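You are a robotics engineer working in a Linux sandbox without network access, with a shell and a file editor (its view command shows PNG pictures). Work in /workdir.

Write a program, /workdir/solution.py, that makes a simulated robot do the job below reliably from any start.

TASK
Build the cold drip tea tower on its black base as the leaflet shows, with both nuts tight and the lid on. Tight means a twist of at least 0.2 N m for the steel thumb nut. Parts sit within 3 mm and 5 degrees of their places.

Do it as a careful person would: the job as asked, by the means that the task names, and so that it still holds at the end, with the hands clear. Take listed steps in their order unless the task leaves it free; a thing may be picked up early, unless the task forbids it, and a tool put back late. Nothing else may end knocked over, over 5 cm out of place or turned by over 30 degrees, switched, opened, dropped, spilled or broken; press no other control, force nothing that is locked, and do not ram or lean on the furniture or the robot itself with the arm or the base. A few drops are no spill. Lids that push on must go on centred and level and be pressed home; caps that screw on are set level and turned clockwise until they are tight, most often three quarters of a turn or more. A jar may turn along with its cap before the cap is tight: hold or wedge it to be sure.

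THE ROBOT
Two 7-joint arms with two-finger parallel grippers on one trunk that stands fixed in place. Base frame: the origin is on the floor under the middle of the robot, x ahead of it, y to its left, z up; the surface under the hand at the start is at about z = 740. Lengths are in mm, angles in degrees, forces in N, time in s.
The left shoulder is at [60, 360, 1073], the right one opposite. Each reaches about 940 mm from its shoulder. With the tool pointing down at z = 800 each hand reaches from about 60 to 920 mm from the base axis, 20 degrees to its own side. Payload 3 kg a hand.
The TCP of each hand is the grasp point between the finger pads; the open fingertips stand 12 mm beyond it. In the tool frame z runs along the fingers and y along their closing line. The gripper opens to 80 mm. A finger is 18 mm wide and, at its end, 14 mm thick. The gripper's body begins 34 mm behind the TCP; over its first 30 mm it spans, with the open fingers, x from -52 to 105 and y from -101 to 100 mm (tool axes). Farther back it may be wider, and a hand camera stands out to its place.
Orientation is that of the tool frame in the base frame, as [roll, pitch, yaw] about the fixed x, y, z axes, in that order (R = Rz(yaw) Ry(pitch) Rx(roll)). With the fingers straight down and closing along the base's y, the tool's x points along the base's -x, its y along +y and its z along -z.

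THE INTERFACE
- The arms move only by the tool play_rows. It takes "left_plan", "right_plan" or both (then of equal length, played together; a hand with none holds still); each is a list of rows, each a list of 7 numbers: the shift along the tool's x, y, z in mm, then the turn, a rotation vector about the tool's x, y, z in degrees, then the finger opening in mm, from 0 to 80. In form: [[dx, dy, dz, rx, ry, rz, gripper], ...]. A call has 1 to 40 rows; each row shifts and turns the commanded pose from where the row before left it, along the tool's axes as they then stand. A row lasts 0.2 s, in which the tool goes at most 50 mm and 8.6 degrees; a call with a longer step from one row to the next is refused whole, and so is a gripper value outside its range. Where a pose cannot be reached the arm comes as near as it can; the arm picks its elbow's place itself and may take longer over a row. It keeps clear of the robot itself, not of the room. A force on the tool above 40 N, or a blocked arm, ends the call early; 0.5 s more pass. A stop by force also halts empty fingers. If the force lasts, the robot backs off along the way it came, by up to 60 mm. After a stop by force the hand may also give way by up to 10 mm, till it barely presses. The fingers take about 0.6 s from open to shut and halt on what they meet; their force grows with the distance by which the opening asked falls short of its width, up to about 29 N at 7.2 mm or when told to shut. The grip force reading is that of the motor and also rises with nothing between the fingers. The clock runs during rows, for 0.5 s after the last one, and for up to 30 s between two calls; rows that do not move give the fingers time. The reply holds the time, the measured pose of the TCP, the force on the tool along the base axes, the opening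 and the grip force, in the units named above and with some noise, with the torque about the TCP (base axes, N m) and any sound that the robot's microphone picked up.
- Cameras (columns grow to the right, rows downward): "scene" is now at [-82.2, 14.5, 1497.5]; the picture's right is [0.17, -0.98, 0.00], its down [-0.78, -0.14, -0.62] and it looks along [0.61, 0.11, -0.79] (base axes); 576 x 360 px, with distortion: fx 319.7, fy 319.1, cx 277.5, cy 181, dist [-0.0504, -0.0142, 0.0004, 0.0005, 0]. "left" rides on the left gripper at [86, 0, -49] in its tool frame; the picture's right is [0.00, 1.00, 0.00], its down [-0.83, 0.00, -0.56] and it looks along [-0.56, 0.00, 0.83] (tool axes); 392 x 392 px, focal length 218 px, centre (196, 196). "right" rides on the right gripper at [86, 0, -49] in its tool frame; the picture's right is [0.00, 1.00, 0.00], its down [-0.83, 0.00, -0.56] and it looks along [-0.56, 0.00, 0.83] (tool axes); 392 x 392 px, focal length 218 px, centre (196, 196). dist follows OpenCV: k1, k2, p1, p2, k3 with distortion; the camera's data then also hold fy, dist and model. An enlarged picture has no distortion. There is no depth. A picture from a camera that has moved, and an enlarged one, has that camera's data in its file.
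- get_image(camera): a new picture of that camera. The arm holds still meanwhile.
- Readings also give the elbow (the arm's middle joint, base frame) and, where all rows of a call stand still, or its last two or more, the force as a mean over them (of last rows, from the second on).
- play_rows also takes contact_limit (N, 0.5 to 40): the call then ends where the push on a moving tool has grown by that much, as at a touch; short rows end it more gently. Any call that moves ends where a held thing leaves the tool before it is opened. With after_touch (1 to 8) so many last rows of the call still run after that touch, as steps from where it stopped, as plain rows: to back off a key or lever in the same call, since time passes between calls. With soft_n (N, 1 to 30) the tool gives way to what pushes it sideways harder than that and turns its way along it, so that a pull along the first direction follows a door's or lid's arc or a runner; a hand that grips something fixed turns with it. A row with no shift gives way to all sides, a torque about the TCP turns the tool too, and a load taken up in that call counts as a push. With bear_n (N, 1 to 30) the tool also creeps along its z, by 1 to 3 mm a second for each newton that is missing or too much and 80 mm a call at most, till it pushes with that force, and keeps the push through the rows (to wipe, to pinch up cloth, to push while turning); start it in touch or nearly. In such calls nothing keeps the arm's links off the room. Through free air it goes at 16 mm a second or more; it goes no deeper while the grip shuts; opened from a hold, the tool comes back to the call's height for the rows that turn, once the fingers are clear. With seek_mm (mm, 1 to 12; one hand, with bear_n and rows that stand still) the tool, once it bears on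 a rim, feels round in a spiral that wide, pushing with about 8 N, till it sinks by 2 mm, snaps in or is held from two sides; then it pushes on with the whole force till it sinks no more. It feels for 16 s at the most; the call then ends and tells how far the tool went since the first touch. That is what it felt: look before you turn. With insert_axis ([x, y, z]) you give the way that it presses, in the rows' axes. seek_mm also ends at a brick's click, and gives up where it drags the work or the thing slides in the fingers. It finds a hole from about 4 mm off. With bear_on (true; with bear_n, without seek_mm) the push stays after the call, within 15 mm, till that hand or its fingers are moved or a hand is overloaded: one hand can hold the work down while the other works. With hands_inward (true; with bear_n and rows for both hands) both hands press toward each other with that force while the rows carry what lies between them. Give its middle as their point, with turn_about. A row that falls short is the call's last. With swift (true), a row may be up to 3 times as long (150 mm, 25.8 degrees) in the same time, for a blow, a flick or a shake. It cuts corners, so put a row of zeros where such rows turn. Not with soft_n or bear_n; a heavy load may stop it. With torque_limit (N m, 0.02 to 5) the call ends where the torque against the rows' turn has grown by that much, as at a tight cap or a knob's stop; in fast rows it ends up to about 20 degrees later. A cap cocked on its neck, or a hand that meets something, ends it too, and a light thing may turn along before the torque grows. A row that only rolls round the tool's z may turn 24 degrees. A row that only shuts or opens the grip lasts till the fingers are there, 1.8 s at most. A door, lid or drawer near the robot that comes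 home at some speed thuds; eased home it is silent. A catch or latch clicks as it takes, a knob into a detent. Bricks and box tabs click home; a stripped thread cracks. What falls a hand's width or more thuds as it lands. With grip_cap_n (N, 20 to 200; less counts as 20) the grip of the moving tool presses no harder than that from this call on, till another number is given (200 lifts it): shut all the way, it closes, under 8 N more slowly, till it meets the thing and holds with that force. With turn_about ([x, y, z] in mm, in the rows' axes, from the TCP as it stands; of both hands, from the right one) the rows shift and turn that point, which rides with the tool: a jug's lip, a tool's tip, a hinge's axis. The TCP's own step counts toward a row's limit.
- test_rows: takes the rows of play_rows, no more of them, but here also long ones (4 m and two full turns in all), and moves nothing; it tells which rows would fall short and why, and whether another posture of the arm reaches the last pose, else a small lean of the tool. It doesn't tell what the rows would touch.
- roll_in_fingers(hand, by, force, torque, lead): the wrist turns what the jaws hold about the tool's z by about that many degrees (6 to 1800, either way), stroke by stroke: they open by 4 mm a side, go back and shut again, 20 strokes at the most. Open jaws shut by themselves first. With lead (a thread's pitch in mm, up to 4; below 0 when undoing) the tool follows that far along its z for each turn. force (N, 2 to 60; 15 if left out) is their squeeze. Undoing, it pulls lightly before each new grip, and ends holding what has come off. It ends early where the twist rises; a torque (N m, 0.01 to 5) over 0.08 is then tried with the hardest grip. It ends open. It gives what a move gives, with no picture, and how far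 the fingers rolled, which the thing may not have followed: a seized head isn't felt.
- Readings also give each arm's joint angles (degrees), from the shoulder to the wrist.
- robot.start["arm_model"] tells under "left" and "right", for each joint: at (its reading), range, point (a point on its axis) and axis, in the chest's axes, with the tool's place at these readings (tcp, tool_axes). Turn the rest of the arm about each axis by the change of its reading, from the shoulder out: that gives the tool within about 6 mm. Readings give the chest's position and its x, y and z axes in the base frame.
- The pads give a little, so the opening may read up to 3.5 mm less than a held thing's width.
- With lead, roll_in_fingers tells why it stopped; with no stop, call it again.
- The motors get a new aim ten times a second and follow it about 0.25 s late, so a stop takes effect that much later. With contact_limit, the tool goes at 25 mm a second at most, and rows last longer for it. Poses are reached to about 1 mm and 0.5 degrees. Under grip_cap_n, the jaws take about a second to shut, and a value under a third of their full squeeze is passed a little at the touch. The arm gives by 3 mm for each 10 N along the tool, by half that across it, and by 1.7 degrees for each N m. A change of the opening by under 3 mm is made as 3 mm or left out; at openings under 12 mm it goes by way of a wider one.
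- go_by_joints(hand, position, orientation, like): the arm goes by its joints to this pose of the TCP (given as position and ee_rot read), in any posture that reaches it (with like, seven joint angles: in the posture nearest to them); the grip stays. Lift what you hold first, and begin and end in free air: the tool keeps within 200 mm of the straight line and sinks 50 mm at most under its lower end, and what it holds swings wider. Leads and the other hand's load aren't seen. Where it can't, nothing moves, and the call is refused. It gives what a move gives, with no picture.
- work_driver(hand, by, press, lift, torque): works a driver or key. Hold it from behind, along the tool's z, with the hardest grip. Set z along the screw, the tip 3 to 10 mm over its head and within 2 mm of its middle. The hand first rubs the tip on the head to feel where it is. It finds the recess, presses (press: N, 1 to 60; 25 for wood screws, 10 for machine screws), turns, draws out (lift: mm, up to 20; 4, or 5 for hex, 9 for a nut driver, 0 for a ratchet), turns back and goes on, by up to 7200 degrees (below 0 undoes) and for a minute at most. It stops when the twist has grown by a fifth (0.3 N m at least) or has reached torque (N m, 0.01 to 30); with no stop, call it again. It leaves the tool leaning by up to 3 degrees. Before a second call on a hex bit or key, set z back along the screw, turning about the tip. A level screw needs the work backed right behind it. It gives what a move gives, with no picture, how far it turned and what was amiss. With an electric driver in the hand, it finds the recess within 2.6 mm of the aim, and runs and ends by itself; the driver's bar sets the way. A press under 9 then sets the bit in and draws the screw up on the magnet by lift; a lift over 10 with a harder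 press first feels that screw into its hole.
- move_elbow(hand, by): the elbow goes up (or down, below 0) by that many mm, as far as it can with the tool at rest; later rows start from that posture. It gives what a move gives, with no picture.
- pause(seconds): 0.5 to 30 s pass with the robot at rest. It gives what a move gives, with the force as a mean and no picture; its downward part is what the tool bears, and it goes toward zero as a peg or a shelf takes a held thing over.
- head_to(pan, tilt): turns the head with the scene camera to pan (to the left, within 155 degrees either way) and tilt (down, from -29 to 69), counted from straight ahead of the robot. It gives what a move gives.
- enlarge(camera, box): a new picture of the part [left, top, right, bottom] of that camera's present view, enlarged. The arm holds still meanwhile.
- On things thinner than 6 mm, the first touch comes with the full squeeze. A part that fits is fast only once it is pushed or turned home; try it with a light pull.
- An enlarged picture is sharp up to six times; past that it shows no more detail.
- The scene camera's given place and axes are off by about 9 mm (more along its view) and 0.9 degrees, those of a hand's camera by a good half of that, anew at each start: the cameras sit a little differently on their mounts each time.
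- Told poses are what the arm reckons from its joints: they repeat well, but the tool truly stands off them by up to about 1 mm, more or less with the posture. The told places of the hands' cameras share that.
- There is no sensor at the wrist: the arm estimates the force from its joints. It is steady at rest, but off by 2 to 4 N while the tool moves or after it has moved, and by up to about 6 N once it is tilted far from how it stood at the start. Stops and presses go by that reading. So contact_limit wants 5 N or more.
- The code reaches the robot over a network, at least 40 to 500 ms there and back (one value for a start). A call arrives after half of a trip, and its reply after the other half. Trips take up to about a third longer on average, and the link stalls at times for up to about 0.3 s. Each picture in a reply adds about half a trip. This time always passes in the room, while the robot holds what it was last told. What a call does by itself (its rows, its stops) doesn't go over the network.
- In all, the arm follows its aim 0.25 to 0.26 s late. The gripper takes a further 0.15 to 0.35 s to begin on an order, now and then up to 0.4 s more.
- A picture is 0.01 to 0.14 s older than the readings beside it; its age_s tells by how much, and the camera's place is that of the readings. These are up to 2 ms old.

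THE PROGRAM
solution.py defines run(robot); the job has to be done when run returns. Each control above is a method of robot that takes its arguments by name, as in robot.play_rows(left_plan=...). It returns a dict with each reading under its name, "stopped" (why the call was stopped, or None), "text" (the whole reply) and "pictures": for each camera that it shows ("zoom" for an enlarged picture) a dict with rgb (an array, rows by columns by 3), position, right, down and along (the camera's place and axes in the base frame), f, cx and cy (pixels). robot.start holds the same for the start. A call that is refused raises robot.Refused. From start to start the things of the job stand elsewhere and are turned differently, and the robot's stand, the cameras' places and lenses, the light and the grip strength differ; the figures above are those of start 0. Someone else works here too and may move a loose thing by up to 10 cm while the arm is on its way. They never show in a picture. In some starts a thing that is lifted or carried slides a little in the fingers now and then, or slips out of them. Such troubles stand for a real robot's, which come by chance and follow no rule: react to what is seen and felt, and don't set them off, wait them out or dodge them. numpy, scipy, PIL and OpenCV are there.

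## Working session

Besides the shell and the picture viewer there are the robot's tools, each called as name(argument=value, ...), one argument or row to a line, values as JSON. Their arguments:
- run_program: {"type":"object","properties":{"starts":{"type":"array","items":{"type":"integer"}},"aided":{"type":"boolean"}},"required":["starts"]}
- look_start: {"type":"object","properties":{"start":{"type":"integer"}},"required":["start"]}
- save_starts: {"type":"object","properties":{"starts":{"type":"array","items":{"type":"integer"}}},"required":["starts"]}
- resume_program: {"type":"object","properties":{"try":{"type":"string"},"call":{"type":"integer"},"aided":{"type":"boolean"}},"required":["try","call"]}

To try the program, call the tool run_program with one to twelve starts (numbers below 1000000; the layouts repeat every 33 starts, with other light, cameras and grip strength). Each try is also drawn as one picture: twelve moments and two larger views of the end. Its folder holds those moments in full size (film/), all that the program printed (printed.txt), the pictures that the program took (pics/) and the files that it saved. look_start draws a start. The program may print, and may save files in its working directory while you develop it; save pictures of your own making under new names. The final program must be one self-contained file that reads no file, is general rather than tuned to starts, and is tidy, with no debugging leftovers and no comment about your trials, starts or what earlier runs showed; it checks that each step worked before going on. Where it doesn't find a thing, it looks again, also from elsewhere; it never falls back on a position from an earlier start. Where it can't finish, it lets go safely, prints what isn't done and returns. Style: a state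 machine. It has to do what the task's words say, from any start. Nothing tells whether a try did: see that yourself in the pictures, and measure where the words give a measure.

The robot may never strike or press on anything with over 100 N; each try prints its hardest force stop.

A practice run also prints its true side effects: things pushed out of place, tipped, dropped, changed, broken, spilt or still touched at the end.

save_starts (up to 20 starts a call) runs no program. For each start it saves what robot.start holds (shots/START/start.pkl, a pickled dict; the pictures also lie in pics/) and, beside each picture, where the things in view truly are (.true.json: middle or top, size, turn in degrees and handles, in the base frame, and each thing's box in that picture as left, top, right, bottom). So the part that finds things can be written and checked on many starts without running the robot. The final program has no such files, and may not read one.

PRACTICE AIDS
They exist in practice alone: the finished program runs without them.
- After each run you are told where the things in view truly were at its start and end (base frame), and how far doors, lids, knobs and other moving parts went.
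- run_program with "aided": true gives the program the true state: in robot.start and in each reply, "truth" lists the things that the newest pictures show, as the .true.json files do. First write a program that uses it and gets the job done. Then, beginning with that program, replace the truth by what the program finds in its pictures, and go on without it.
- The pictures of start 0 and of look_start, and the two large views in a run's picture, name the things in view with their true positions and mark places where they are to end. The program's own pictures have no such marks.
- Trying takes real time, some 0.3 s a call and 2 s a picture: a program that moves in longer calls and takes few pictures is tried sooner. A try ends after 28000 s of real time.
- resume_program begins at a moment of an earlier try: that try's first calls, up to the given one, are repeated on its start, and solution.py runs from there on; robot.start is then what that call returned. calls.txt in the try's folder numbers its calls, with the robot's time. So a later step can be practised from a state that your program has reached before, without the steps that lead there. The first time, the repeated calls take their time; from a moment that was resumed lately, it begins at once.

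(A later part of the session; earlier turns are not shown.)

```bash
cd /workdir && awk '/INJECTED DROP first/{f=1} f' runs/036_start126/log.txt | grep -v -E "leaflet|no fits" | cut -c1-235 | awk '!/go_by_joints/ || ++n>14' | head -70
```

```text
[ 702.3 c410] PRINT INJECTED DROP first tilt -3
[ 703.9 c411]     rows3 r [551.3, -137.5, 882.0] [-179.9, 3.4, 170.1] F [-0.2, -2.3, -1.2] M [0.25, -0.03, -0.3] w 42.5 j [26, 15, -1, 132, -3, 31, 38]  ['heard: thud']
[ 705.5 c412]     rows3 r [551.3, -137.5, 882.0] [-179.9, 3.4, 170.1] F [-0.3, -2.3, -1.3] M [0.24, -0.03, -0.3] w 13.4 j [26, 15, -1, 132, -3, 31, 38]  
[ 705.5 c412] STATE carry first nut cpu 92 pics 110
[ 705.5 c412]   route right 3 top 1005
[ 706.8 c413] PRINT carry, first nut: the part has left the fingers
[ 706.8 c413] STATE recover first nut cpu 92 pics 110
[ 707.5 c414]     rows1 r [551.6, -137.1, 1005.5] [-179.8, 3.0, 170.1] F [1.0, -1.6, -1.5] M [0.33, 0.15, -0.28] w 13.4 j [25, 2, -1, 127, -2, 49, 36]  
[ 708.5 c415]     rows1 r [551.6, -137.1, 1005.4] [-179.8, 3.0, 170.1] F [1.0, -1.5, -1.3] M [0.32, 0.17, -0.28] w 31.5 j [25, 2, -1, 127, -2, 49, 36]  
[ 709.9 c416]     rows4 r [551.4, -137.2, 1030.5] [-179.8, 3.0, 170.1] F [0.6, -0.8, -1.8] M [0.08, 0.01, -0.3] w 31.5 j [25, 0, 0, 125, -2, 52, 36]  
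[ 709.9 c416] STATE survey first nut cpu 92 pics 110
[ 709.9 c416]   route right 3 top 1230
[ 712.7 c422]   route right 3 top 1230
[ 716.1 c424]   route left 3 top 1230
[ 719.1 c430]   route left 3 top 1230
[ 722.8 c432]   route right 4 top 1220
[ 730.2 c440]   route right 4 top 1220
[ 734.0 c442]     go_by_joints r [532.4, -409.1, 1219.4] [179.9, -7.5, 180.0] F [0.1, 0.7, 0.0] M [0.1, 0.12, -0.18] w 31.5 j [-5, -10, -1, 107, -1, 91, -6]  
[ 736.5 c443]     go_by_joints r [345.2, -527.3, 1220.2] [179.7, 0.0, -179.7] F [-1.4, -1.4, -0.6] M [0.08, -0.03, -0.09] w 31.5 j [-30, -41, 0, 134, 0, 87, -31]  
[ 738.0 c444]     go_by_joints r [339.8, -524.6, 1220.0] [179.7, 0.0, -179.7] F [0.9, -1.3, -0.8] M [0.16, 0.1, -0.19] w 31.5 j [-30, -42, 0, 135, 0, 87, -31]  
[ 738.0 c444]   route left 4 top 1220
[ 738.9 c445]     go_by_joints l [344.2, 527.2, 1220.4] [-179.9, 0.2, -179.9] F [-0.5, -0.5, 1.0] M [-0.1, -0.19, -0.04] w 64.4 j [-30, -41, 0, 134, 0, 87, -30]  
[ 740.6 c446]     go_by_joints l [532.1, 408.5, 1220.4] [179.8, -7.3, -179.9] F [-0.4, 0.9, 0.7] M [-0.11, -0.03, -0.08] w 64.4 j [-6, -11, 0, 107, -1, 91, -5]  
[ 742.9 c447]     go_by_joints l [646.9, 160.7, 1220.2] [179.9, -14.8, -179.8] F [1.5, 0.3, 0.4] M [-0.06, 0.26, 0.06] w 64.4 j [15, 26, 3, 59, 3, 110, 19]  
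[ 744.1 c448]     go_by_joints l [680.1, 150.4, 1119.7] [179.9, -14.8, -179.8] F [0.3, 0.2, -0.3] M [-0.05, 0.01, 0.05] w 64.4 j [17, 30, 0, 67, 4, 97, 18]  
[ 744.1 c452]   accept confirm base True q [0.77] col 0.48 [525.89  63.18 740.  ] yaw 172.09 lean 0.00 moved [-0.14  0.53 -0.  ] 
[ 744.1 c452]   accept confirm second nut True q [0.73] col 0.94 [ 635.44 -153.47  740.5 ] yaw -6.39 lean 0.00 moved [2.55 0.   0.62] 
[ 744.1 c452]   accept find first nut True q [0.75 0.73 0.63 0.48] col 0.76 [ 583.72 -144.63  757.01] yaw 165.51 lean 180.00 moved  
[ 744.1 c452] STATE choose first nut cpu 136 pics 126
[ 744.1 c452]   choose first nut right RELAY w 25 tilt 45 gap 14 ease 46 [ 583.72 -144.63  758.35] part lean 180
[ 744.1 c452] STATE approach first nut cpu 142 pics 126
[ 775.8 c453]     rows1 r [339.7, -525.0, 1219.8] [-180.0, 0.0, 179.9] F [0.2, 0.0, -0.9] M [-0.02, 0.06, -0.13] w 47.4 j [-31, -42, 0, 135, 0, 87, -30]  
[ 775.8 c453]   route left 4 top 1220
[ 776.9 c454]     go_by_joints l [647.0, 161.6, 1220.0] [179.9, -14.6, -179.7] F [0.6, -0.8, 0.9] M [0.11, 0.01, 0.05] w 64.4 j [17, 25, 0, 60, 4, 109, 18]  
[ 779.9 c455]     go_by_joints l [533.0, 408.8, 1220.3] [-180.0, -7.2, -179.8] F [0.4, 0.6, 0.3] M [-0.25, 0.07, 0.13] w 64.4 j [-5, -10, -1, 107, -1, 91, -5]  
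[ 781.5 c456]     go_by_joints l [344.2, 527.0, 1219.5] [180.0, 0.0, -179.7] F [0.4, 0.6, -0.3] M [-0.04, -0.23, -0.04] w 64.4 j [-31, -41, 0, 134, 0, 87, -30]  
[ 782.3 c457]     go_by_joints l [340.8, 524.4, 1219.5] [180.0, -0.1, -179.8] F [-0.2, 0.8, 0.0] M [-0.11, -0.06, 0.06] w 64.4 j [-30, -42, 0, 135, 0, 87, -30]  
[ 782.3 c457]   route right 5 top 1220
[ 783.2 c458]     go_by_joints r [344.2, -527.7, 1220.2] [-180.0, -0.1, 179.9] F [-0.9, 0.1, 0.8] M [-0.12, 0.04, -0.12] w 47.4 j [-31, -41, 0, 134, 0, 87, -30]  
[ 785.2 c459]     go_by_joints r [507.1, -391.7, 1219.7] [179.8, -22.6, -97.2] F [-0.9, -2.4, -1.3] M [0.06, -0.08, -0.18] w 47.4 j [6, -18, 0, 117, -22, 87, -75]  
[ 787.0 c460]     go_by_joints r [583.7, -144.3, 1219.3] [180.0, -45.0, -14.4] F [0.0, -1.5, -0.6] M [0.04, -0.12, 0.0] w 47.4 j [27, -16, 1, 126, -44, 42, -111]  
[ 788.5 c461]     go_by_joints r [583.3, -145.1, 1038.8] [-179.6, -45.2, -14.7] F [-0.3, 0.2, 0.6] M [-0.07, 0.29, -0.11] w 47.4 j [21, -3, 3, 136, -72, 27, -81]  
[ 790.2 c462]     go_by_joints r [584.3, -144.8, 858.8] [-179.9, -45.0, -14.5] F [0.6, -1.0, 1.7] M [-0.01, 0.15, 0.1] w 47.4 j [21, 20, 3, 130, -106, 28, -43]  
[ 790.2 c463]   accept inspect first nut True q [0.92 0.92 0.7  0.51] col 0.91 [ 583.15 -144.68  756.77] yaw 164.70 lean 180.00 moved [-0.57 -0.05 -0.23] 
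[ 790.2 c464]   accept confirm second nut True q [0.99] col 1.00 [ 634.9  -153.27  740.07] yaw -6.02 lean 0.00 moved [2.01 0.2  0.2 ] 
[ 790.2 c464] STATE grasp first nut cpu 144 pics 128
[ 793.9 c465]     rows2 r [583.0, -144.6, 858.2] [180.0, -44.9, -14.5] F [0.2, -1.0, 1.0] M [-0.02, 0.08, 0.12] w 47.4 j [21, 20, 3, 130, -106, 28, -43]  
[ 797.3 c466]     rows14 r [583.3, -144.5, 793.1] [180.0, -44.9, -14.5] F [-0.2, -1.0, 1.3] M [0.08, 0.2, 0.04] w 47.4 j [23, 30, 1, 126, -114, 30, -33]  
[ 797.3 c466]   lower free 
[ 797.3 c467]   accept inspect first nut True q [0.91 0.91 0.6  0.56] col 0.85 [ 583.18 -144.64  756.57] yaw 164.68 lean 180.00 moved [ 0.03  0.04 -0.2 ] 
[ 797.3 c467]   steer err [-0.12 -0.14 -0.18] [-0.02 -0.1   0.01]
[ 803.8 c468]     rows15 r [583.6, -144.5, 757.3] [-179.9, -44.9, -14.5] F [0.3, -0.5, 1.2] M [0.0, 0.25, 0.03] w 47.4 j [23, 35, 2, 123, -118, 31, -28]  
[ 803.8 c468]   lower free 
[ 803.8 c469]   accept confirm first nut True q [0.93] col 0.85 [ 583.15 -144.6   756.31] yaw 164.56 lean 180.00 moved [-0.03  0.03 -0.25] 
[ 803.8 c469]   steer err [-0.45 -0.1   0.36] [-0.09 -0.08 -0.06]
[ 805.3 c470]     rows1 r [583.3, -144.5, 756.4] [180.0, -44.9, -14.5] F [0.2, -0.6, 1.7] M [0.02, 0.26, 0.03] w 25.5 j [23, 35, 2, 123, -118, 31, -28]  
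[ 806.5 c471]     rows1 r [583.4, -144.6, 756.3] [180.0, -44.9, -14.5] F [0.2, -0.7, 1.8] M [0.02, 0.27, 0.04] w 23.5 j [23, 35, 2, 123, -118, 31, -28]  
[ 806.5 c471] STATE lift first nut cpu 147 pics 130
[ 808.6 c472]     rows8 r [583.2, -144.7, 856.5] [-179.9, -44.9, -14.5] F [-0.7, -0.2, -1.6] M [-0.08, -0.02, -0.18] w 23.5 j [23, 20, 1, 130, -106, 27, -43]  
[ 808.6 c472] STATE set_down first nut cpu 147 pics 130
[ 808.6 c473]   held first nut q 0.88 foot [-0.71 -0.01 -0.51] moved [ 0.27 -0.01 -0.92] turn [-0.28 -1.23 -1.04] | truth-est [ 0.7  -0.22  0.57] yaw 100.0 tilt 179
[ 808.6 c473]   route right 4 top 897
[ 815.4 c474]     go_by_joints r [582.8, -145.0, 896.3] [-179.9, -44.8, -14.6] F [-0.2, 0.2, -2.0] M [-0.14, 0.02, -0.23] w 23.5 j [23, 15, 1, 132, -100, 26, -50]  
[ 818.3 c475]     go_by_joints r [661.0, -79.9, 896.7] [-179.4, -8.6, -52.4] F [-0.3, -2.2, -0.6] M [0.11, -0.15, -0.2] w 23.5 j [27, 30, 0, 103, -12, 45, -93]  
[ 820.2 c476]     go_by_joints r [734.3, -7.6, 897.2] [-179.1, 27.9, -90.1] F [-0.9, -1.6, 0.6] M [0.11, -0.21, -0.22] w 23.5 j [23, 44, 1, 83, 35, 46, -89]  
[ 821.2 c477]     go_by_joints r [734.0, -8.1, 856.4] [-179.2, 27.7, -90.5] F [-0.4, -1.6, 0.7] M [0.19, 0.02, -0.15] w 23.5 j [23, 48, 2, 82, 36, 43, -91]  
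[ 821.2 c478]   held first nut q 0.83 foot [-0.45  0.02 -0.6 ] moved [ 0.26  0.03 -0.09] turn [0.1  0.29 0.19] | truth-est [-0.06 -0.76  0.08] yaw 7.0 tilt 107
[ 822.3 c479]     rows2 r [734.0, -7.8, 856.8] [-179.2, 28.2, -90.0] F [0.4, -1.4, 1.2] M [0.17, 0.04, -0.14] w 23.5 j [22, 48, 2, 82, 36, 43, -91]  
[ 828.3 c480]     rows27 r [735.1, -7.8, 755.8] [-179.2, 28.2, -90.0] F [0.5, -0.6, 0.5] M [0.04, 0.2, 0.09] w 23.5 j [22, 60, 3, 76, 38, 38, -96]  
[ 828.3 c480]   lower free 
```

```bash
cd /workdir && tail -12 runs/036_start127/log.txt | cut -c1-235; echo; grep -v -E "go_by_joints|rows[0-9]|route|leaflet|confirm base|no fits|STATE" runs/036_start123/log.txt | awk '/INJECTED DROP first/{f=1} f' | cut -c1-215 | head -60
```

```text
[ 250.2 c146] STATE approach flask cpu 55 pics 46
[ 255.8 c147]     rows1 r [908.5, -103.3, 867.8] [180.0, -45.1, 15.6] F [-1.9, 0.6, 1.2] M [-0.11, 0.08, -0.16] w 76.4 j [16, 67, 0, 60, -6, 7, -174]  
[ 255.8 c147]   route right 3 top 869
[ 257.3 c148]     go_by_joints r [899.5, -105.4, 869.8] [-179.9, -38.1, 16.4] F [-0.7, 0.8, 0.5] M [-0.08, 0.12, -0.1] w 76.4 j [16, 64, 1, 62, -2, 16, -178]  
[ 257.3 c149]   accept inspect flask True q [0.54 0.52 0.48 0.3 ] col 0.86 [ 892.8  -107.51  769.17] yaw -165.61 lean 90.00 moved [-46.51 -13.39   0.02] | truth-est [ 0.54  0.18 -1.17] yaw -74.0 tilt 90
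[ 257.3 c150] STATE choose flask cpu 57 pics 48
[ 257.3 c150]   choose flask right RELAY w 56 tilt 45 gap 25 ease 13 [ 908.15 -102.99  769.17] part lean 90
[ 257.3 c150] STATE approach flask cpu 61 pics 48
[ 265.0 c151]     rows1 r [899.8, -105.9, 869.7] [-179.9, -38.1, 16.4] F [-0.7, 0.4, 0.4] M [0.01, 0.11, -0.05] w 76.4 j [16, 64, 1, 61, -2, 16, -178]  
[ 265.0 c151]   route right 3 top 870
[ 266.5 c152]     go_by_joints r [908.4, -103.0, 870.2] [180.0, -44.9, 16.4] F [0.0, 0.2, 1.8] M [-0.04, 0.19, -0.05] w 76.4 j [16, 67, 0, 61, -3, 8, -177]  
[ 266.5 c153] END cpu 63 pics 49

[ 628.1 c359] PRINT INJECTED DROP first tilt -7
[ 633.0 c362] PRINT carry, first nut: the part has left the fingers
[ 684.8 c405]   accept find first nut False q [0.35 0.34 0.33 0.3 ] col 0.00 [ 961.8  -155.53  752.55] yaw 87.18 lean 90.00 moved  | truth-est [-570.93   52.53   -4.55] yaw 109.0 tilt 0
[ 684.8 c405]   accept find_in_tower first nut False q [0.34] col 0.00 [ 486.79 -147.17  950.03] yaw 19.52 lean 0.00 moved  | truth-est [ -95.79   52.17 -210.03] yaw 109.0 tilt 0
[ 684.8 c405]   accept find_on_top first nut True q [0.51 0.5  0.49 0.47] col 0.00 [ 522.76 -152.83  962.12] yaw 107.95 lean 90.01 moved  | truth-est [-133.9    65.54 -214.11] yaw 109.0 tilt 0
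[ 684.8 c405]   choose first nut right RELAY w 25 tilt 50 gap 4 ease 44 [ 526.77 -167.29  967.09] part lean 90
[ 732.0 c415]   accept inspect first nut False q [0.44 0.36 0.35 0.34] col 0.00 [ 539.85 -149.85  955.81] yaw 68.94 lean 47.00 moved [17.09  2.98 -6.31] | truth-est [-150.95   49.39 -213.26] yaw 109.0 tilt 0
[ 732.0 c416]   accept find first nut False q [0.93 0.93 0.72 0.7 ] col 0.00 [390.84 -95.18 739.87] yaw 0.53 lean 0.00 moved  | truth-est [0.16 0.18 0.13] yaw 109.0 tilt 0
[ 732.0 c416] PRINT look_around, first nut: the part is not where it was
[ 749.5 c420]   accept find_in_tower first nut False q [0.44] col 0.00 [ 488.87 -148.91  960.46] yaw 24.86 lean 1.25 moved  | truth-est [ -98.03   53.85 -220.46] yaw 109.0 tilt 0
[ 791.9 c457]   accept find first nut False q [0.37 0.32 0.3  0.3 ] col 0.03 [ 955.08 -116.98  753.02] yaw -165.79 lean 90.00 moved  | truth-est [-563.05   14.05   -5.02] yaw 109.0 tilt 0
[ 791.9 c457]   accept find_in_tower first nut False q [0.33] col 0.00 [ 486.74 -147.04  950.01] yaw 20.33 lean 0.00 moved  | truth-est [ -95.74   52.04 -210.01] yaw 109.0 tilt 0
[ 791.9 c457]   accept find_on_top first nut True q [0.56 0.49 0.45 0.41] col 0.00 [ 601.91 -137.53  863.07] yaw -75.18 lean 47.00 moved  | truth-est [-212.41   48.19 -120.53] yaw 109.0 tilt 0
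[ 791.9 c457]   choose first nut right RELAY w 25 tilt 49 gap 4 ease 60 [ 607.79 -159.74  874.58] part lean 47
[ 845.2 c470]   lower TOUCH 
[ 845.2 c470] PRINT grasp, first nut: the hand met something on its way to the part
[ 849.1 c474]   accept find_in_tower first nut False q [0.42] col 0.00 [ 484.29 -152.15  949.99] yaw 3.88 lean 0.00 moved  | truth-est [ -93.29   57.15 -209.99] yaw 109.0 tilt 0
[ 889.6 c510]   accept find first nut False q [0.37 0.33 0.32 0.28] col 0.03 [ 961.87 -116.02  753.23] yaw 97.09 lean 90.00 moved  | truth-est [-569.92   13.08   -5.23] yaw 109.0 tilt 0
[ 889.6 c510]   accept find_in_tower first nut False q [0.35] col 0.00 [ 486.81 -147.98  950.03] yaw 25.27 lean 0.00 moved  | truth-est [ -95.81   52.98 -210.03] yaw 109.0 tilt 0
[ 889.6 c510]   accept find_on_top first nut False q [0.5  0.48 0.46 0.42] col 0.00 [ 602.55 -137.13  863.03] yaw -75.43 lean 47.00 moved  | truth-est [-213.02   47.79 -120.49] yaw 109.0 tilt 0
[ 944.0 c531]   accept find first nut False q [0.36 0.35 0.34 0.32] col 0.03 [ 963.04 -115.88  752.58] yaw 97.28 lean 90.00 moved  | truth-est [-571.08   12.94   -4.58] yaw 109.0 tilt 0
[ 944.0 c531]   accept find_in_tower first nut False q [0.27] col 0.00 [ 487.03 -148.12  949.86] yaw 21.06 lean 0.00 moved  | truth-est [ -96.03   53.12 -209.86] yaw 109.0 tilt 0
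[ 944.0 c531]   accept find_on_top first nut False q [0.41 0.39 0.39 0.39] col 0.00 [ 503.68 -158.77  962.82] yaw 105.36 lean 90.01 moved  | truth-est [-114.74   71.5  -214.82] yaw 109.0 tilt 0
[ 996.7 c551]   accept find first nut False q [0.37 0.33 0.31 0.31] col 0.00 [ 961.6 -155.4  752.8] yaw 86.48 lean 90.00 moved  | truth-est [-570.83   52.41   -4.8 ] yaw 109.0 tilt 0
[ 996.7 c551]   accept find_in_tower first nut False q [0.23] col 0.00 [ 487.31 -149.16  950.94] yaw 20.43 lean 0.00 moved  | truth-est [ -96.31   54.16 -210.94] yaw 109.0 tilt 0
[ 996.7 c551]   accept find_on_top first nut True q [0.39 0.36 0.35 0.35] col 0.00 [ 477.45 -165.83  962.65] yaw 103.75 lean 90.01 moved  | truth-est [ -88.56   78.55 -214.65] yaw 109.0 tilt 0
[ 996.7 c551]   choose first nut right RELAY w 25 tilt 50 gap 5 ease 35 [ 481.41 -180.3   967.62] part lean 90
[1040.0 c560]   accept inspect first nut True q [0.66 0.64 0.62 0.54] col 0.00 [ 489.87 -170.2   962.65] yaw -165.02 lean 90.01 moved [12.42 -4.37  0.  ] | truth-est [ -91.15   77.29 -214.65] yaw 109.0 tilt 0
[1040.0 c561]   choose first nut left RELAY w 25 tilt 45 gap 9 ease 70 [ 463.81 -177.24  967.87] part lean 90
[1059.9 c571]   accept inspect first nut False q [0.4  0.36 0.35 0.34] col 0.00 [ 495.   -193.12  963.1 ] yaw -73.88 lean 90.01 moved [  5.12 -22.92   0.45] | truth-est [-101.74   90.45 -215.09] yaw 109.0 tilt 0
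[1059.9 c572] PRINT look_around, first nut: the part is not where it was
[1119.6 c615]   accept find first nut False q [0.37 0.35 0.32 0.31] col 0.02 [967.37 -83.11 752.65] yaw 95.15 lean 90.00 moved  | truth-est [-577.33   -3.94   -4.65] yaw 109.0 tilt 0
[1119.6 c615]   accept find_in_tower first nut False q [0.27] col 0.00 [ 487.77 -149.82  949.99] yaw 25.40 lean 0.00 moved  | truth-est [ -96.77   54.82 -209.99] yaw 109.0 tilt 0
[1119.6 c615]   accept find_on_top first nut True q [0.53 0.47 0.43 0.41] col 0.00 [ 588.17 -125.22  862.88] yaw -75.93 lean 47.01 moved  | truth-est [-198.59   35.9  -120.33] yaw 109.0 tilt 0
[1119.6 c615] PRINT choose, first nut: neither hand can get at the part
[1202.0 c657]   accept find first nut False q [0.4  0.36 0.36 0.35] col 0.03 [ 962.78 -116.1   753.15] yaw -8.54 lean 90.00 moved  | truth-est [-570.76   13.17   -5.15] yaw 109.0 tilt 0
[1202.0 c657]   accept find_in_tower first nut False q [0.37] col 0.00 [ 489.82 -150.12  950.01] yaw 0.05 lean 0.00 moved  | truth-est [ -98.82   55.12 -210.01] yaw 109.0 tilt 0
[1202.0 c657]   accept find_on_top first nut True q [0.52 0.46 0.45 0.41] col 0.00 [ 588.49 -125.52  862.88] yaw -75.87 lean 47.01 moved  | truth-est [-198.91   36.19 -120.34] yaw 109.0 tilt 0
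[1202.0 c657] PRINT choose, first nut: neither hand can get at the part
[1283.6 c699]   accept find first nut False q [0.38 0.37 0.37 0.34] col 0.03 [ 962.71 -115.95  752.8 ] yaw 100.11 lean 90.00 moved  | truth-est [-570.71   13.02   -4.8 ] yaw 109.0 tilt 0
[1283.6 c699]   accept find_in_tower first nut False q [0.34] col 0.00 [ 486.76 -148.09  950.03] yaw 25.66 lean 0.00 moved  | truth-est [ -95.76   53.09 -210.03] yaw 109.0 tilt 0
[1283.6 c699]   accept find_on_top first nut True q [0.57 0.48 0.43 0.42] col 0.00 [ 601.21 -136.96  863.06] yaw -75.42 lean 47.00 moved  | truth-est [-211.69   47.62 -120.52] yaw 109.0 tilt 0
[1283.6 c699]   choose first nut right RELAY w 25 tilt 49 gap 3 ease 60 [ 607.   -159.19  874.57] part lean 47
[1336.9 c712]   lower TOUCH 
[1336.9 c712] PRINT grasp, first nut: the hand met something on its way to the part
[1340.6 c716]   accept find_in_tower first nut False q [0.27] col 0.00 [ 481.94 -148.54  950.04] yaw 19.50 lean 0.00 moved  
[1381.9 c752]   accept find first nut False q [0.4  0.34 0.33 0.32] col 0.02 [965.03 -83.52 752.4 ] yaw 93.15 lean 90.00 moved  | truth-est [-574.92   -3.53   -4.4 ] yaw 109.0 tilt 0
[1381.9 c752]   accept find_in_tower first nut False q [0.41] col 0.00 [ 488.57 -149.84  954.26] yaw 26.68 lean 0.63 moved  | truth-est [ -97.54   54.76 -214.26] yaw 109.0 tilt 0
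[1381.9 c752]   accept find_on_top first nut True q [0.53 0.47 0.43 0.4 ] col 0.00 [ 601.23 -138.02  863.04] yaw -76.01 lean 47.00 moved  | truth-est [-211.65   48.7  -120.5 ] yaw 109.0 tilt 0
[1381.9 c752]   choose first nut right RELAY w 25 tilt 49 gap 4 ease 60 [ 606.78 -160.31  874.55] part lean 47
[1428.4 c762]   accept inspect first nut False q [0.41 0.39 0.31] col 0.00 [ 597.17 -143.44  863.04] yaw -82.86 lean 47.00 moved [-4.07 -5.42  0.  ] | truth-est [-206.89   54.25 -120.5 ] yaw 109.0 tilt 0
[1428.4 c763] PRINT look_around, first nut: the part is not where it was
[1435.7 c767]   accept find_in_tower first nut False q [0.36] col 0.00 [ 483.9  -151.54  949.8 ] yaw 5.33 lean 0.00 moved  | truth-est [ -92.9    56.54 -209.8 ] yaw 109.0 tilt 0
[1478.4 c804]   accept find first nut False q [0.39 0.35 0.31 0.3 ] col 0.02 [ 962.64 -116.18  753.13] yaw -81.36 lean 90.00 moved  | truth-est [-570.62   13.24   -5.13] yaw 109.0 tilt 0
[1478.4 c804]   accept find_in_tower first nut False q [0.32] col 0.00 [ 488.06 -149.8   949.94] yaw 25.35 lean 0.00 moved  | truth-est [ -97.06   54.8  -209.94] yaw 109.0 tilt 0
[1478.4 c804]   accept find_on_top first nut False q [0.41 0.37 0.36 0.36] col 0.00 [ 606.49 -146.81  962.45] yaw -64.44 lean 90.00 moved  | truth-est [-213.46   44.07 -214.45] yaw 109.0 tilt 0
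[1532.5 c825]   accept find first nut False q [0.38 0.35 0.31 0.29] col 0.00 [ 960.63 -155.85  752.96] yaw 82.81 lean 90.00 moved  | truth-est [-569.77   52.85   -4.96] yaw 109.0 tilt 0
[1532.5 c825]   accept find_in_tower first nut False q [0.27] col 0.00 [ 488.54 -149.41  950.55] yaw 25.24 lean 0.00 moved  | truth-est [ -97.54   54.41 -210.55] yaw 109.0 tilt 0
[1532.5 c825]   accept find_on_top first nut False q [0.4  0.35 0.35 0.34] col 0.00 [ 588.35 -134.93  961.57] yaw 104.82 lean 90.00 moved  | truth-est [-199.31   47.68 -213.57] yaw 109.0 tilt 0
[1584.5 c845]   accept find first nut False q [0.39 0.34 0.32 0.31] col 0.00 [ 961.75 -155.86  752.88] yaw 77.08 lean 90.00 moved  | truth-est [-570.88   52.86   -4.88] yaw 109.0 tilt 0
```

```bash
cd /workdir; ls; wc -l src/*.py; cat build.py
```

```text
build.py
dev
finals
pics
runs
shots
solution.py
src
src_v1
start0
truth_all.txt
v
   125 src/a_geometry.py
   355 src/b_shapes.py
   481 src/c_vision.py
   341 src/d_arm.py
   220 src/e_scene.py
   296 src/f_planner.py
   471 src/g_task.py
  2289 total
"""python3 build.py [final] [quiet] [stop=state:part] [resume=runs/NNN_startS/sXXXX_state.pkl] [exp=file]"""
import sys,glob,pickle,re
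opt=dict((a.split('=',1)+[1])[:2] for a in sys.argv[1:])
src='\n\n'.join(open(f).read().strip('\n')+'\n' for f in sorted(glob.glob('/workdir/src/*.py')))
if 'final' not in opt:
    res=None
    if 'resume' in opt:
        d=pickle.load(open(opt['resume'],'rb')); n=int(re.search(r'start(\d+)',opt['resume']).group(1))
        s=pickle.load(open(f'/workdir/shots/{n%33}/start.pkl','rb')); s.pop('pictures'); d['start']=s; res=pickle.dumps(d)
    src+=f"\nVERBOSE={'quiet' not in opt}\nSTOP_AT={tuple(opt['stop'].replace('+',' ').split(':')) if 'stop' in opt else None}\nRESUME={res!r}\n"
    src+=f"DROP={opt['drop'].split(',') if 'drop' in opt else []}\nDROP_TILT={opt.get('tilt',20)}\n"
    src+=open('/workdir/dev/hooks.py').read()
    if 'exp' in opt: src+=open(opt['exp']).read()
open('/workdir/solution.py','w').write(src); compile(src,'solution.py','exec'); print(len(src.split('\n')),'lines')
```

```bash
cd /workdir; cat src/a_geometry.py src/b_shapes.py
```

```text
"""Builds the cold drip tea tower in the order of its leaflet.

The job is a state machine (class Builder).  Parts are found by colour, measured by fitting
their outlines to the hand cameras' pictures, and moved along paths that are checked against a
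model of both the arm and the things on the table.  Lengths are in mm, angles in degrees.
"""
import enum
import functools
import itertools
from collections import Counter, namedtuple

import cv2
import numpy as np
from scipy.spatial.transform import Rotation

TABLE = 740.0
UP = np.array([0.0, 0.0, 1.0])


class Trouble(Exception):
    """A step did not work as it should."""


# ---------------------------------------------------------------------------------------------
# Poses: 4 x 4 matrices
# ---------------------------------------------------------------------------------------------

def rotation(vector):
    return Rotation.from_rotvec(vector, degrees=True).as_matrix()


def rotation_vector(matrix):
    return Rotation.from_matrix(matrix).as_rotvec(degrees=True)


def pose_of(position, axes):
    pose = np.zeros(np.shape(position)[:-1] + (4, 4))
    pose[..., :3, :3], pose[..., :3, 3], pose[..., 3, 3] = axes, position, 1
    return pose


def frame(position=(0, 0, 0), yaw=0.0, pitch=0.0, roll=0.0):
    return pose_of(position, Rotation.from_euler("xyz", [roll, pitch, yaw], degrees=True).as_matrix())


def inverse(pose):
    return pose_of(-pose[:3, :3].T @ pose[:3, 3], pose[:3, :3].T)


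def apply(pose, points):
    return np.asarray(points) @ pose[:3, :3].T + pose[:3, 3]


def shifted(pose, offset):
    return pose_of(pose[..., :3, 3] + offset, pose[..., :3, :3])


def motion(six):
    """The pose made of a shift (the first three numbers) and a rotation vector."""
    return pose_of(six[:3], rotation(six[3:]))


def length(vectors):
    return np.linalg.norm(vectors, axis=-1)


def unit(vectors):
    return vectors / np.maximum(length(vectors), 1e-9)[..., None]


def bearing(vector):
    return float(np.degrees(np.arctan2(vector[1], vector[0])))


def wrapped(angle, period=360.0):
    return (angle + period / 2) % period - period / 2


def lean(pose):
    """The angle between a pose's z axis and the vertical."""
    return float(np.degrees(np.arccos(np.clip(pose[2, 2], -1, 1))))


def apart(first, second):
    """The distance and the angle between two poses."""
    between = inverse(first) @ second
    return float(length(between[:3, 3])), float(length(rotation_vector(between[:3, :3])))


def posture(pose):
    """0 for a thing that stands, 1 for one that lies, 2 for one that is upside down."""
    return int(lean(pose) > 10) + int(lean(pose) > 170)


def turned_by(pose, yaw):
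    """The pose turned about the vertical through its origin."""
    return pose_of(pose[:3, 3], rotation(yaw * UP) @ pose[:3, :3])


def span(reach, step):
    count = int(reach / step)
    return np.arange(-count, count + 1) * step


def grid(*axes):
    return np.stack(np.meshgrid(*axes, indexing="ij"), -1).reshape(-1, len(axes)).astype(float)


POINTING_DOWN = frame(pitch=180)


def tool_pose(position, yaw, tilt=0.0):
    """Fingers down, with the camera looking towards yaw; tilt leans the fingers that way."""
    return frame(position, yaw, -tilt) @ POINTING_DOWN


def way_out(tools):
    """The steepest direction in which each finger stays in its own plane."""
    return unit(UP - tools[..., 2:3, 1] * tools[..., :3, 1])


def backed(tools, way):
    return shifted(tools, np.asarray(way)[..., None] * way_out(tools))


# ---------------------------------------------------------------------------------------------
# Shapes: what the things look like and how much room they take
# ---------------------------------------------------------------------------------------------

def circle(x, radius, z, spacing):
    """Points and tangents of a level circle around (x, 0, z)."""
    count = max(12, int(2 * np.pi * radius / spacing))
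    angle = (np.arange(count) + 0.5) * 2 * np.pi / count
    radial = np.stack([np.cos(angle), np.sin(angle), 0 * angle], 1)
    return radial * radius + [x, 0, z], np.cross(UP, radial)


def segment(start, end, spacing):
    start, end = np.array(start, float), np.array(end, float)
    count = max(2, int(length(end - start) / spacing))
    share = (np.arange(count)[:, None] + 0.5) / count
    return start + share * (end - start), np.tile(unit(end - start), (count, 1))


def disc(outer, z, inner=0.0, x=0.0):
    points = grid(span(outer, 1.5), span(outer, 1.5), [z])
    radius = length(points[:, :2])
    return points[(radius >= inner) & (radius <= outer)] + [x, 0, 0]


def oblong(half_x, half_y, z, rim=None, hole=0.0):
    points = grid(span(half_x, 2.0), span(half_y, 2.0), [z])
    keep = length(points[:, :2]) >= hole
    if rim:
        keep &= (abs(points[:, 0]) > half_x - rim) | (abs(points[:, 1]) > half_y - rim)
    return points[keep]


class Shape:
    """Upright cylinders and boxes, the edges that they show, and patches of colour."""

    def __init__(self, symmetry=None, spacing=2.0, colour=None, leans=(0,), steady=0):
        self.symmetry = symmetry    # the turn about z that leaves it alike; None if it is round
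        self.spacing = spacing      # of the points along its edges
        self.colour = colour        # what gives it away however it lies
        self.leans = leans          # those in which it can rest on the table
        self.steady = steady        # tipped by this much, it falls back safely
        self.edges, self.walls, self.cylinders, self.boxes, self.patches = [], [], [], [], []

    def rim(self, radius, z, x=0.0):
        self.edges.append(circle(x, radius, z, self.spacing))
        return self

    def polygon(self, corners):
        for start, end in zip(corners, np.roll(corners, 1, axis=0)):
            self.edges.append(segment(start, end, self.spacing))
        return self

    def turned(self, profile, x=0.0, rounded=0.0):
        """Adds a body of revolution, as (radius, z) from the foot up; a rounded foot shows higher."""
        for radius, z in profile:
            self.rim(radius, max(z, rounded), x)
        for (r0, z0), (r1, z1) in zip(profile, profile[1:]):
            if z1 > z0:
                self.walls.append((x, r0, z0, r1, z1))
                steps = int(abs(r1 - r0) / 2.5) + 1
                radii, levels = np.linspace(r0, r1, steps + 1), np.linspace(z0, z1, steps + 1)
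                self.cylinders += [(x, min(radii[i:i + 2]), levels[i], levels[i + 1]) for i in range(steps)]
        return self

    def cylinder(self, radius, low, high):
        self.cylinders.append((0.0, radius, low, high))
        return self

    def prism(self, radius, sides, low, high):
        angle = (np.arange(sides) + 0.5) * 2 * np.pi / sides
        for z in (low, high):
            self.polygon(np.stack([radius * np.cos(angle), radius * np.sin(angle), 0 * angle + z], 1))
        flats = radius * np.cos(np.pi / sides)
        self.walls.append((0.0, (radius + flats) / 2, low, (radius + flats) / 2, high))
        return self.cylinder(flats, low, high)

    def box(self, low, high, edges=False):
        self.boxes.append((np.minimum(low, high).astype(float), np.maximum(low, high).astype(float)))
        if edges:
            for z in (low[2], high[2]):
                self.polygon([(low[0], low[1], z), (high[0], low[1], z), (high[0], high[1], z),
                              (low[0], high[1], z)])
        return self

    def patch(self, colour, points, weight):
        """Says that these points have a colour or, with a weight below 0, that they lack it."""
        self.patches.append((colour, points, weight))
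        return self

    def resting(self, angle):
        """Its pose when it leans by the angle, with its middle over the origin and its underside at 0."""
        pose = frame(pitch=angle)
        underside = min((z * pose[2, 2] - radius * abs(pose[2, 0]) for _, radius, *ends in self.cylinders
                         for z in ends), default=0.0)
        return shifted(pose, [-pose[0, 2] * self.middle[2], 0, -underside])

    def aligned(self, pose, other):
        """The pose that looks like the given one and whose y axis is nearest to another's."""
        angle = bearing(pose[:3, :3].T @ other[:3, 1]) - 90
        return pose @ frame(yaw=angle - wrapped(angle, self.symmetry) if self.symmetry else angle)

    def hides(self, eye, points, margin=-0.1):
        """Which of the points lie behind the shape as seen from the eye."""
        ray = eye - points
        ray[abs(ray) < 1e-6] = 1e-6
        hidden = np.zeros(len(points), bool)
        for low, high in self.boxes:
            a, b = (low - margin - points) / ray, (high + margin - points) / ray
            hidden |= np.maximum(np.minimum(a, b).max(1), 0) < np.minimum(np.maximum(a, b).min(1), 1)
        for x, radius, low, high in self.cylinders:
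            a, b = (low - margin - points[:, 2]) / ray[:, 2], (high + margin - points[:, 2]) / ray[:, 2]
            first, last = np.maximum(np.minimum(a, b), 0), np.minimum(np.maximum(a, b), 1)
            offset = points[:, :2] - [x, 0]
            nearest = np.clip(-(offset * ray[:, :2]).sum(1) / (ray[:, :2] ** 2).sum(1), first, last)
            hidden |= (first < last) & (length(offset + nearest[:, None] * ray[:, :2]) < radius + margin)
        return hidden

    def outline(self, eye):
        """Points and tangents of the edges and flanks that the eye sees."""
        curves = list(self.edges)
        for x, r0, z0, r1, z1 in self.walls:
            offset = eye[:2] - [x, 0]
            cosine = (r0 + (r1 - r0) * (eye[2] - z0) / (z1 - z0)) / max(length(offset), 1e-6)
            if abs(cosine) < 1 and z1 - z0 > 3:
                for angle in np.radians(bearing(offset)) + np.array([1, -1]) * np.arccos(cosine):
                    c, s = np.cos(angle), np.sin(angle)
                    curves.append(segment((x + r0 * c, r0 * s, z0), (x + r1 * c, r1 * s, z1), self.spacing))
        points, tangents = (np.vstack(part) for part in zip(*curves))
        seen = ~self.hides(eye, points)
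        return points[seen], tangents[seen]

    def distance(self, points):
        """How far the points are from the shape; below 0 inside it."""
        best = np.full(points.shape[:-1], np.inf)
        for low, high in self.boxes:
            gap = np.maximum(low - points, points - high)
            best = np.minimum(best, length(np.maximum(gap, 0)) + np.minimum(gap.max(-1), 0))
        for x, radius, low, high in self.cylinders:
            side = np.hypot(points[..., 0] - x, points[..., 1]) - radius
            end = np.maximum(low - points[..., 2], points[..., 2] - high)
            best = np.minimum(best, np.hypot(np.maximum(side, 0), np.maximum(end, 0))
                              + np.minimum(np.maximum(side, end), 0))
        return best

    def hulls(self):
        """The corner points of each solid."""
        return ([grid(*zip(low, high)) for low, high in self.boxes]
                + [np.vstack([circle(x, radius, z, 12.0)[0] for z in (low, high)])
                   for x, radius, low, high in self.cylinders])

    def corners(self):
        return np.vstack(self.hulls)

    def middle(self):
        return UP * self.corners[:, 2].max() / 2

    def radius(self):
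        return length(self.corners - self.middle).max()

    def spins(self):
        """Turns about its own axis that leave it alike."""
        return np.array([frame(yaw=yaw) for yaw in range(0, 360, self.symmetry or 6)])

    def cloud(self):
        """Small spheres (x, y, z, radius) that stand for the shape as an obstacle."""
        spheres = []
        for low, high in self.boxes:
            axes = [np.linspace(a, b, int((b - a) / 22) + 2) for a, b in zip(low, high)]
            spheres.append(grid(axes[0], axes[1], [high[2]], [0]))
        for x, radius, low, high in self.cylinders:
            if radius < 10:
                spheres.append(grid([x], [0], np.arange(high - radius / 2, low - radius, -radius), [radius]))
            else:
                for z in np.arange(high, low, -20):
                    rim = circle(x, radius, z, 10.0)[0]
                    spheres.append(np.column_stack([rim, np.zeros(len(rim))]))
        return np.vstack(spheres)


POST_X = 64.0
PLATE_TOP, RING_TOP, LOWER_SHOULDER, UPPER_SHOULDER, POST_TOP = 24.0, 31.5, 104.0, 196.0, 224.0
SHELF_THICKNESS = 14.0
SPIGOT, GREEN_FLOOR, GREEN_HEIGHT, BLUE_HEIGHT = 22.0, 27.0, 76.3, 92.4
LID_PLUG = 8.0


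def base_shape(plate_edges):
    shape = Shape(180, 2.5).box((-90, -60, 0), (90, 60, PLATE_TOP), plate_edges)
    shape.rim(34, RING_TOP).rim(29, RING_TOP)
    for x in (-POST_X, POST_X):
        shape.turned([(9, PLATE_TOP), (9, LOWER_SHOULDER), (7, LOWER_SHOULDER), (7, UPPER_SHOULDER),
                      (4, UPPER_SHOULDER), (4, POST_TOP - 1.5), (3, POST_TOP)], x)
    around = oblong(112, 82, 12, rim=10)
    return (shape.patch("black", oblong(84, 54, PLATE_TOP, hole=38), 0.6)
            .patch("brass", disc(33, RING_TOP, 30), 0.4).patch("black", around, -0.5))


def shelf_shape(colour, middle_hole, post_hole):
    top = SHELF_THICKNESS
    shape = Shape(180, 2.5, colour).box((-82, -29, 0), (82, 29, top), edges=True).rim(middle_hole, top)
    shape.rim(post_hole, top, -POST_X).rim(post_hole, top, POST_X)
    return (shape.patch(colour, oblong(79, 26, top, hole=middle_hole + 3), 1.0)
            .patch(colour, disc(middle_hole - 6, top), -0.25)
            .patch(colour, oblong(98, 45, top, rim=8), -0.7))


def glass_shape(colour, radius, spigot_radius, shoulder, height):
    on_spigot = np.degrees(np.arctan2(SPIGOT, radius - spigot_radius))
    shape = Shape(colour=colour, leans=(0, on_spigot, 90, 180), steady=6)
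    shape.turned([(spigot_radius, 0), (spigot_radius, shoulder), (radius, shoulder), (radius, height)],
                 rounded=0.8)
    return (shape.rim(radius - 3, height).patch(colour, disc(radius - 2, shoulder + 6), 0.5)
            .patch(colour, disc(radius - 2, height - 6), 0.5).patch("table", disc(8, SPIGOT / 2), -0.5)
            .patch(colour, disc(radius + 26, 50, radius + 16), -0.4))


def flask_shape():
    shape = Shape(colour="amber", leans=(0, 90, 180), steady=12)
    shape.turned([(27.9, 0), (27.9, 46), (18, 60.4), (18, 66)], rounded=1.0).rim(15, 66)
    return (shape.patch("amber", disc(26, 2), 0.4).patch("amber", disc(26, 44), 0.4)
            .patch("amber", disc(17, 66), 0.2).patch("amber", disc(54, 30, 44), -0.5))


def sieve_shape():
    shape = Shape(spacing=1.5, colour="edge", leans=(0, 106), steady=20)
    shape.turned([(20.6, 0), (21.8, 1.5), (21.8, 5.2), (3, 5.2), (3, 39.8), (7, 39.8), (7, 55.6), (5, 57.6)])
    return (shape.patch("steel", disc(21, 5.2), 0.8).patch("steel", disc(5, 58), 0.2)
            .patch("table", disc(36, 5.2, 27), 0.5))


def nut_shape():
    shape = Shape(30, 1.0, "edge", leans=(0, 47, 90, 180), steady=16)
    shape.turned([(8, 0), (8, 5)]).prism(13, 12, 5, 16).rim(4.3, 0).rim(4.3, 16)
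    return (shape.patch("steel", disc(12, 16, 6), 0.7).patch("hole", disc(3, 16), 0.4)
            .patch("table", disc(28, 10, 20), 0.4))


def lid_shape():
    shape = Shape(spacing=1.5, colour="walnut", leans=(0, 137), steady=56)
    shape.turned([(25, 0), (25, LID_PLUG), (29.4, LID_PLUG), (29.4, 12)])
    shape.turned([(9, 14.4), (9, 29.5), (7, 32.5)]).cylinder(15, 12, 13.5)
    return (shape.patch("walnut", disc(27, 12), 1.0).patch("walnut", disc(46, 12, 36), -1.0)
            .patch("table", disc(46, 12, 36), 0.3))


def leaflet_shape():
    """A board that leans back from its front edge, and the stand behind it."""
    def front(z):
        return -96 + z * 150 / 265

    def across(z, xs):
        return grid(xs, front(z) + span(6, 3.0), [z])

    shape = Shape(360, 12.0).polygon([(-210, -96, 0), (210, -96, 0), (210, 54, 265), (-210, 54, 265)])
    shape.box((-214, -100, -1), (214, 96, -0.5))
    for z in np.arange(1, 13) * 265 / 12:
        shape.box((-210, front(z), z - 22), (210, front(z) + (60 if z < 200 else 3), z))
    for z in (20, 95, 170, 245):
        shape.patch("paper", across(z, span(204, 3.0)), 0.25).patch("table", across(z, span(204, 3.0)), -0.25)
        shape.patch("paper", across(z, np.r_[-240:-222:3, 222:240:3]), -0.1)
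    return (shape.patch("table", across(0, span(204, 3.0)) - [0, 20, 0], 0.3)
            .patch("paper", across(295, span(204, 3.0)), -0.3))


ROUGH_BASE = base_shape(plate_edges=True)
SHAPES = {
    "base": base_shape(plate_edges=False),
    "leaflet": leaflet_shape(),
    "flask": flask_shape(),
    "dark shelf": shelf_shape("walnut", 19, 8),
    "green glass": glass_shape("green", 25.95, 17.9, 22.9, GREEN_HEIGHT),
    "sieve": sieve_shape(),
    "pale shelf": shelf_shape("pale", 16, 4.75),
    "first nut": nut_shape(),
    "second nut": nut_shape(),
    "blue glass": glass_shape("blue", 28.9, 15, 23.5, BLUE_HEIGHT),
    "lid": lid_shape(),
}

HOUSING = Shape().box((-20, -103, -112), (20, 103, -34))
PALM = (Shape().box((-20, -103, -112), (20, 103, -34)).cylinder(32, -112, -90).cylinder(45, -170, -112)
        .box((-52, -17, -110), (-28, 17, -46))      # the box opposite the camera
        .box((73, -14, -88), (110, 14, -50))        # the camera
        .box((25, -6, -100), (80, 6, -74))          # its bracket
        .box((-28, -92, -160), (28, 92, -112)))     # the handle on the wrist, on either side


@functools.lru_cache(maxsize=None)
def finger_shape(opening):
    shape = Shape()
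    for side in (-1, 1):
        for half_x, inner, outer, back, front in ((9, 0, 14.5, -6, 12), (10, 6, 21, -15, -6),
                                                  (10.5, 11, 27, -34, -15)):
            shape.box((-half_x, side * (opening / 2 + inner), back),
                      (half_x, side * (opening / 2 + outer), front))
    return shape


Body = namedtuple("Body", "shape pose")


def outline_of(body, eye, others):
    """Points and tangents of the body's edges that the others do not hide from the eye."""
    points, tangents = body.shape.outline(apply(inverse(body.pose), eye))
    points, tangents = apply(body.pose, points), tangents @ body.pose[:3, :3].T
    for other in others:
        back = inverse(other.pose)
        seen = ~other.shape.hides(apply(back, eye), apply(back, points), 0.0)
        points, tangents = points[seen], tangents[seen]
    return points, tangents


class Tower(Shape):
    """The base and the parts in it, to be measured as one."""

    def __init__(self, bodies):
        super().__init__(180)
        self.bodies = [Body(shape, inverse(bodies[0].pose) @ pose) for shape, pose in bodies]
        self.patches = SHAPES["base"].patches

    def outline(self, eye):
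        curves = [outline_of(body, eye, [other for other in self.bodies if other is not body])
                  for body in self.bodies]
        return tuple(np.vstack(part) for part in zip(*curves))


def corners_of(*bodies):
    return np.vstack([apply(body.pose, body.shape.corners) for body in bodies])


def overlap(body, others):
    """How deep the body's edges reach into the others."""
    points = apply(body.pose, np.vstack([points for points, _ in body.shape.edges]))
    gaps = [other.shape.distance(apply(inverse(other.pose), points)).min() for other in others]
    return -min(gaps, default=0)


def lowest(poses, corners):
    """For each pose, the height of the lowest of the corners that ride on it."""
    return (poses[..., 2, :3] @ corners.T).min(-1) + poses[..., 2, 3]


def cloud_of(bodies):
    clouds = [np.column_stack([apply(body.pose, body.shape.cloud[:, :3]), body.shape.cloud[:, 3]])
              for body in bodies]
    return np.vstack(clouds + [np.zeros((0, 4))])
```

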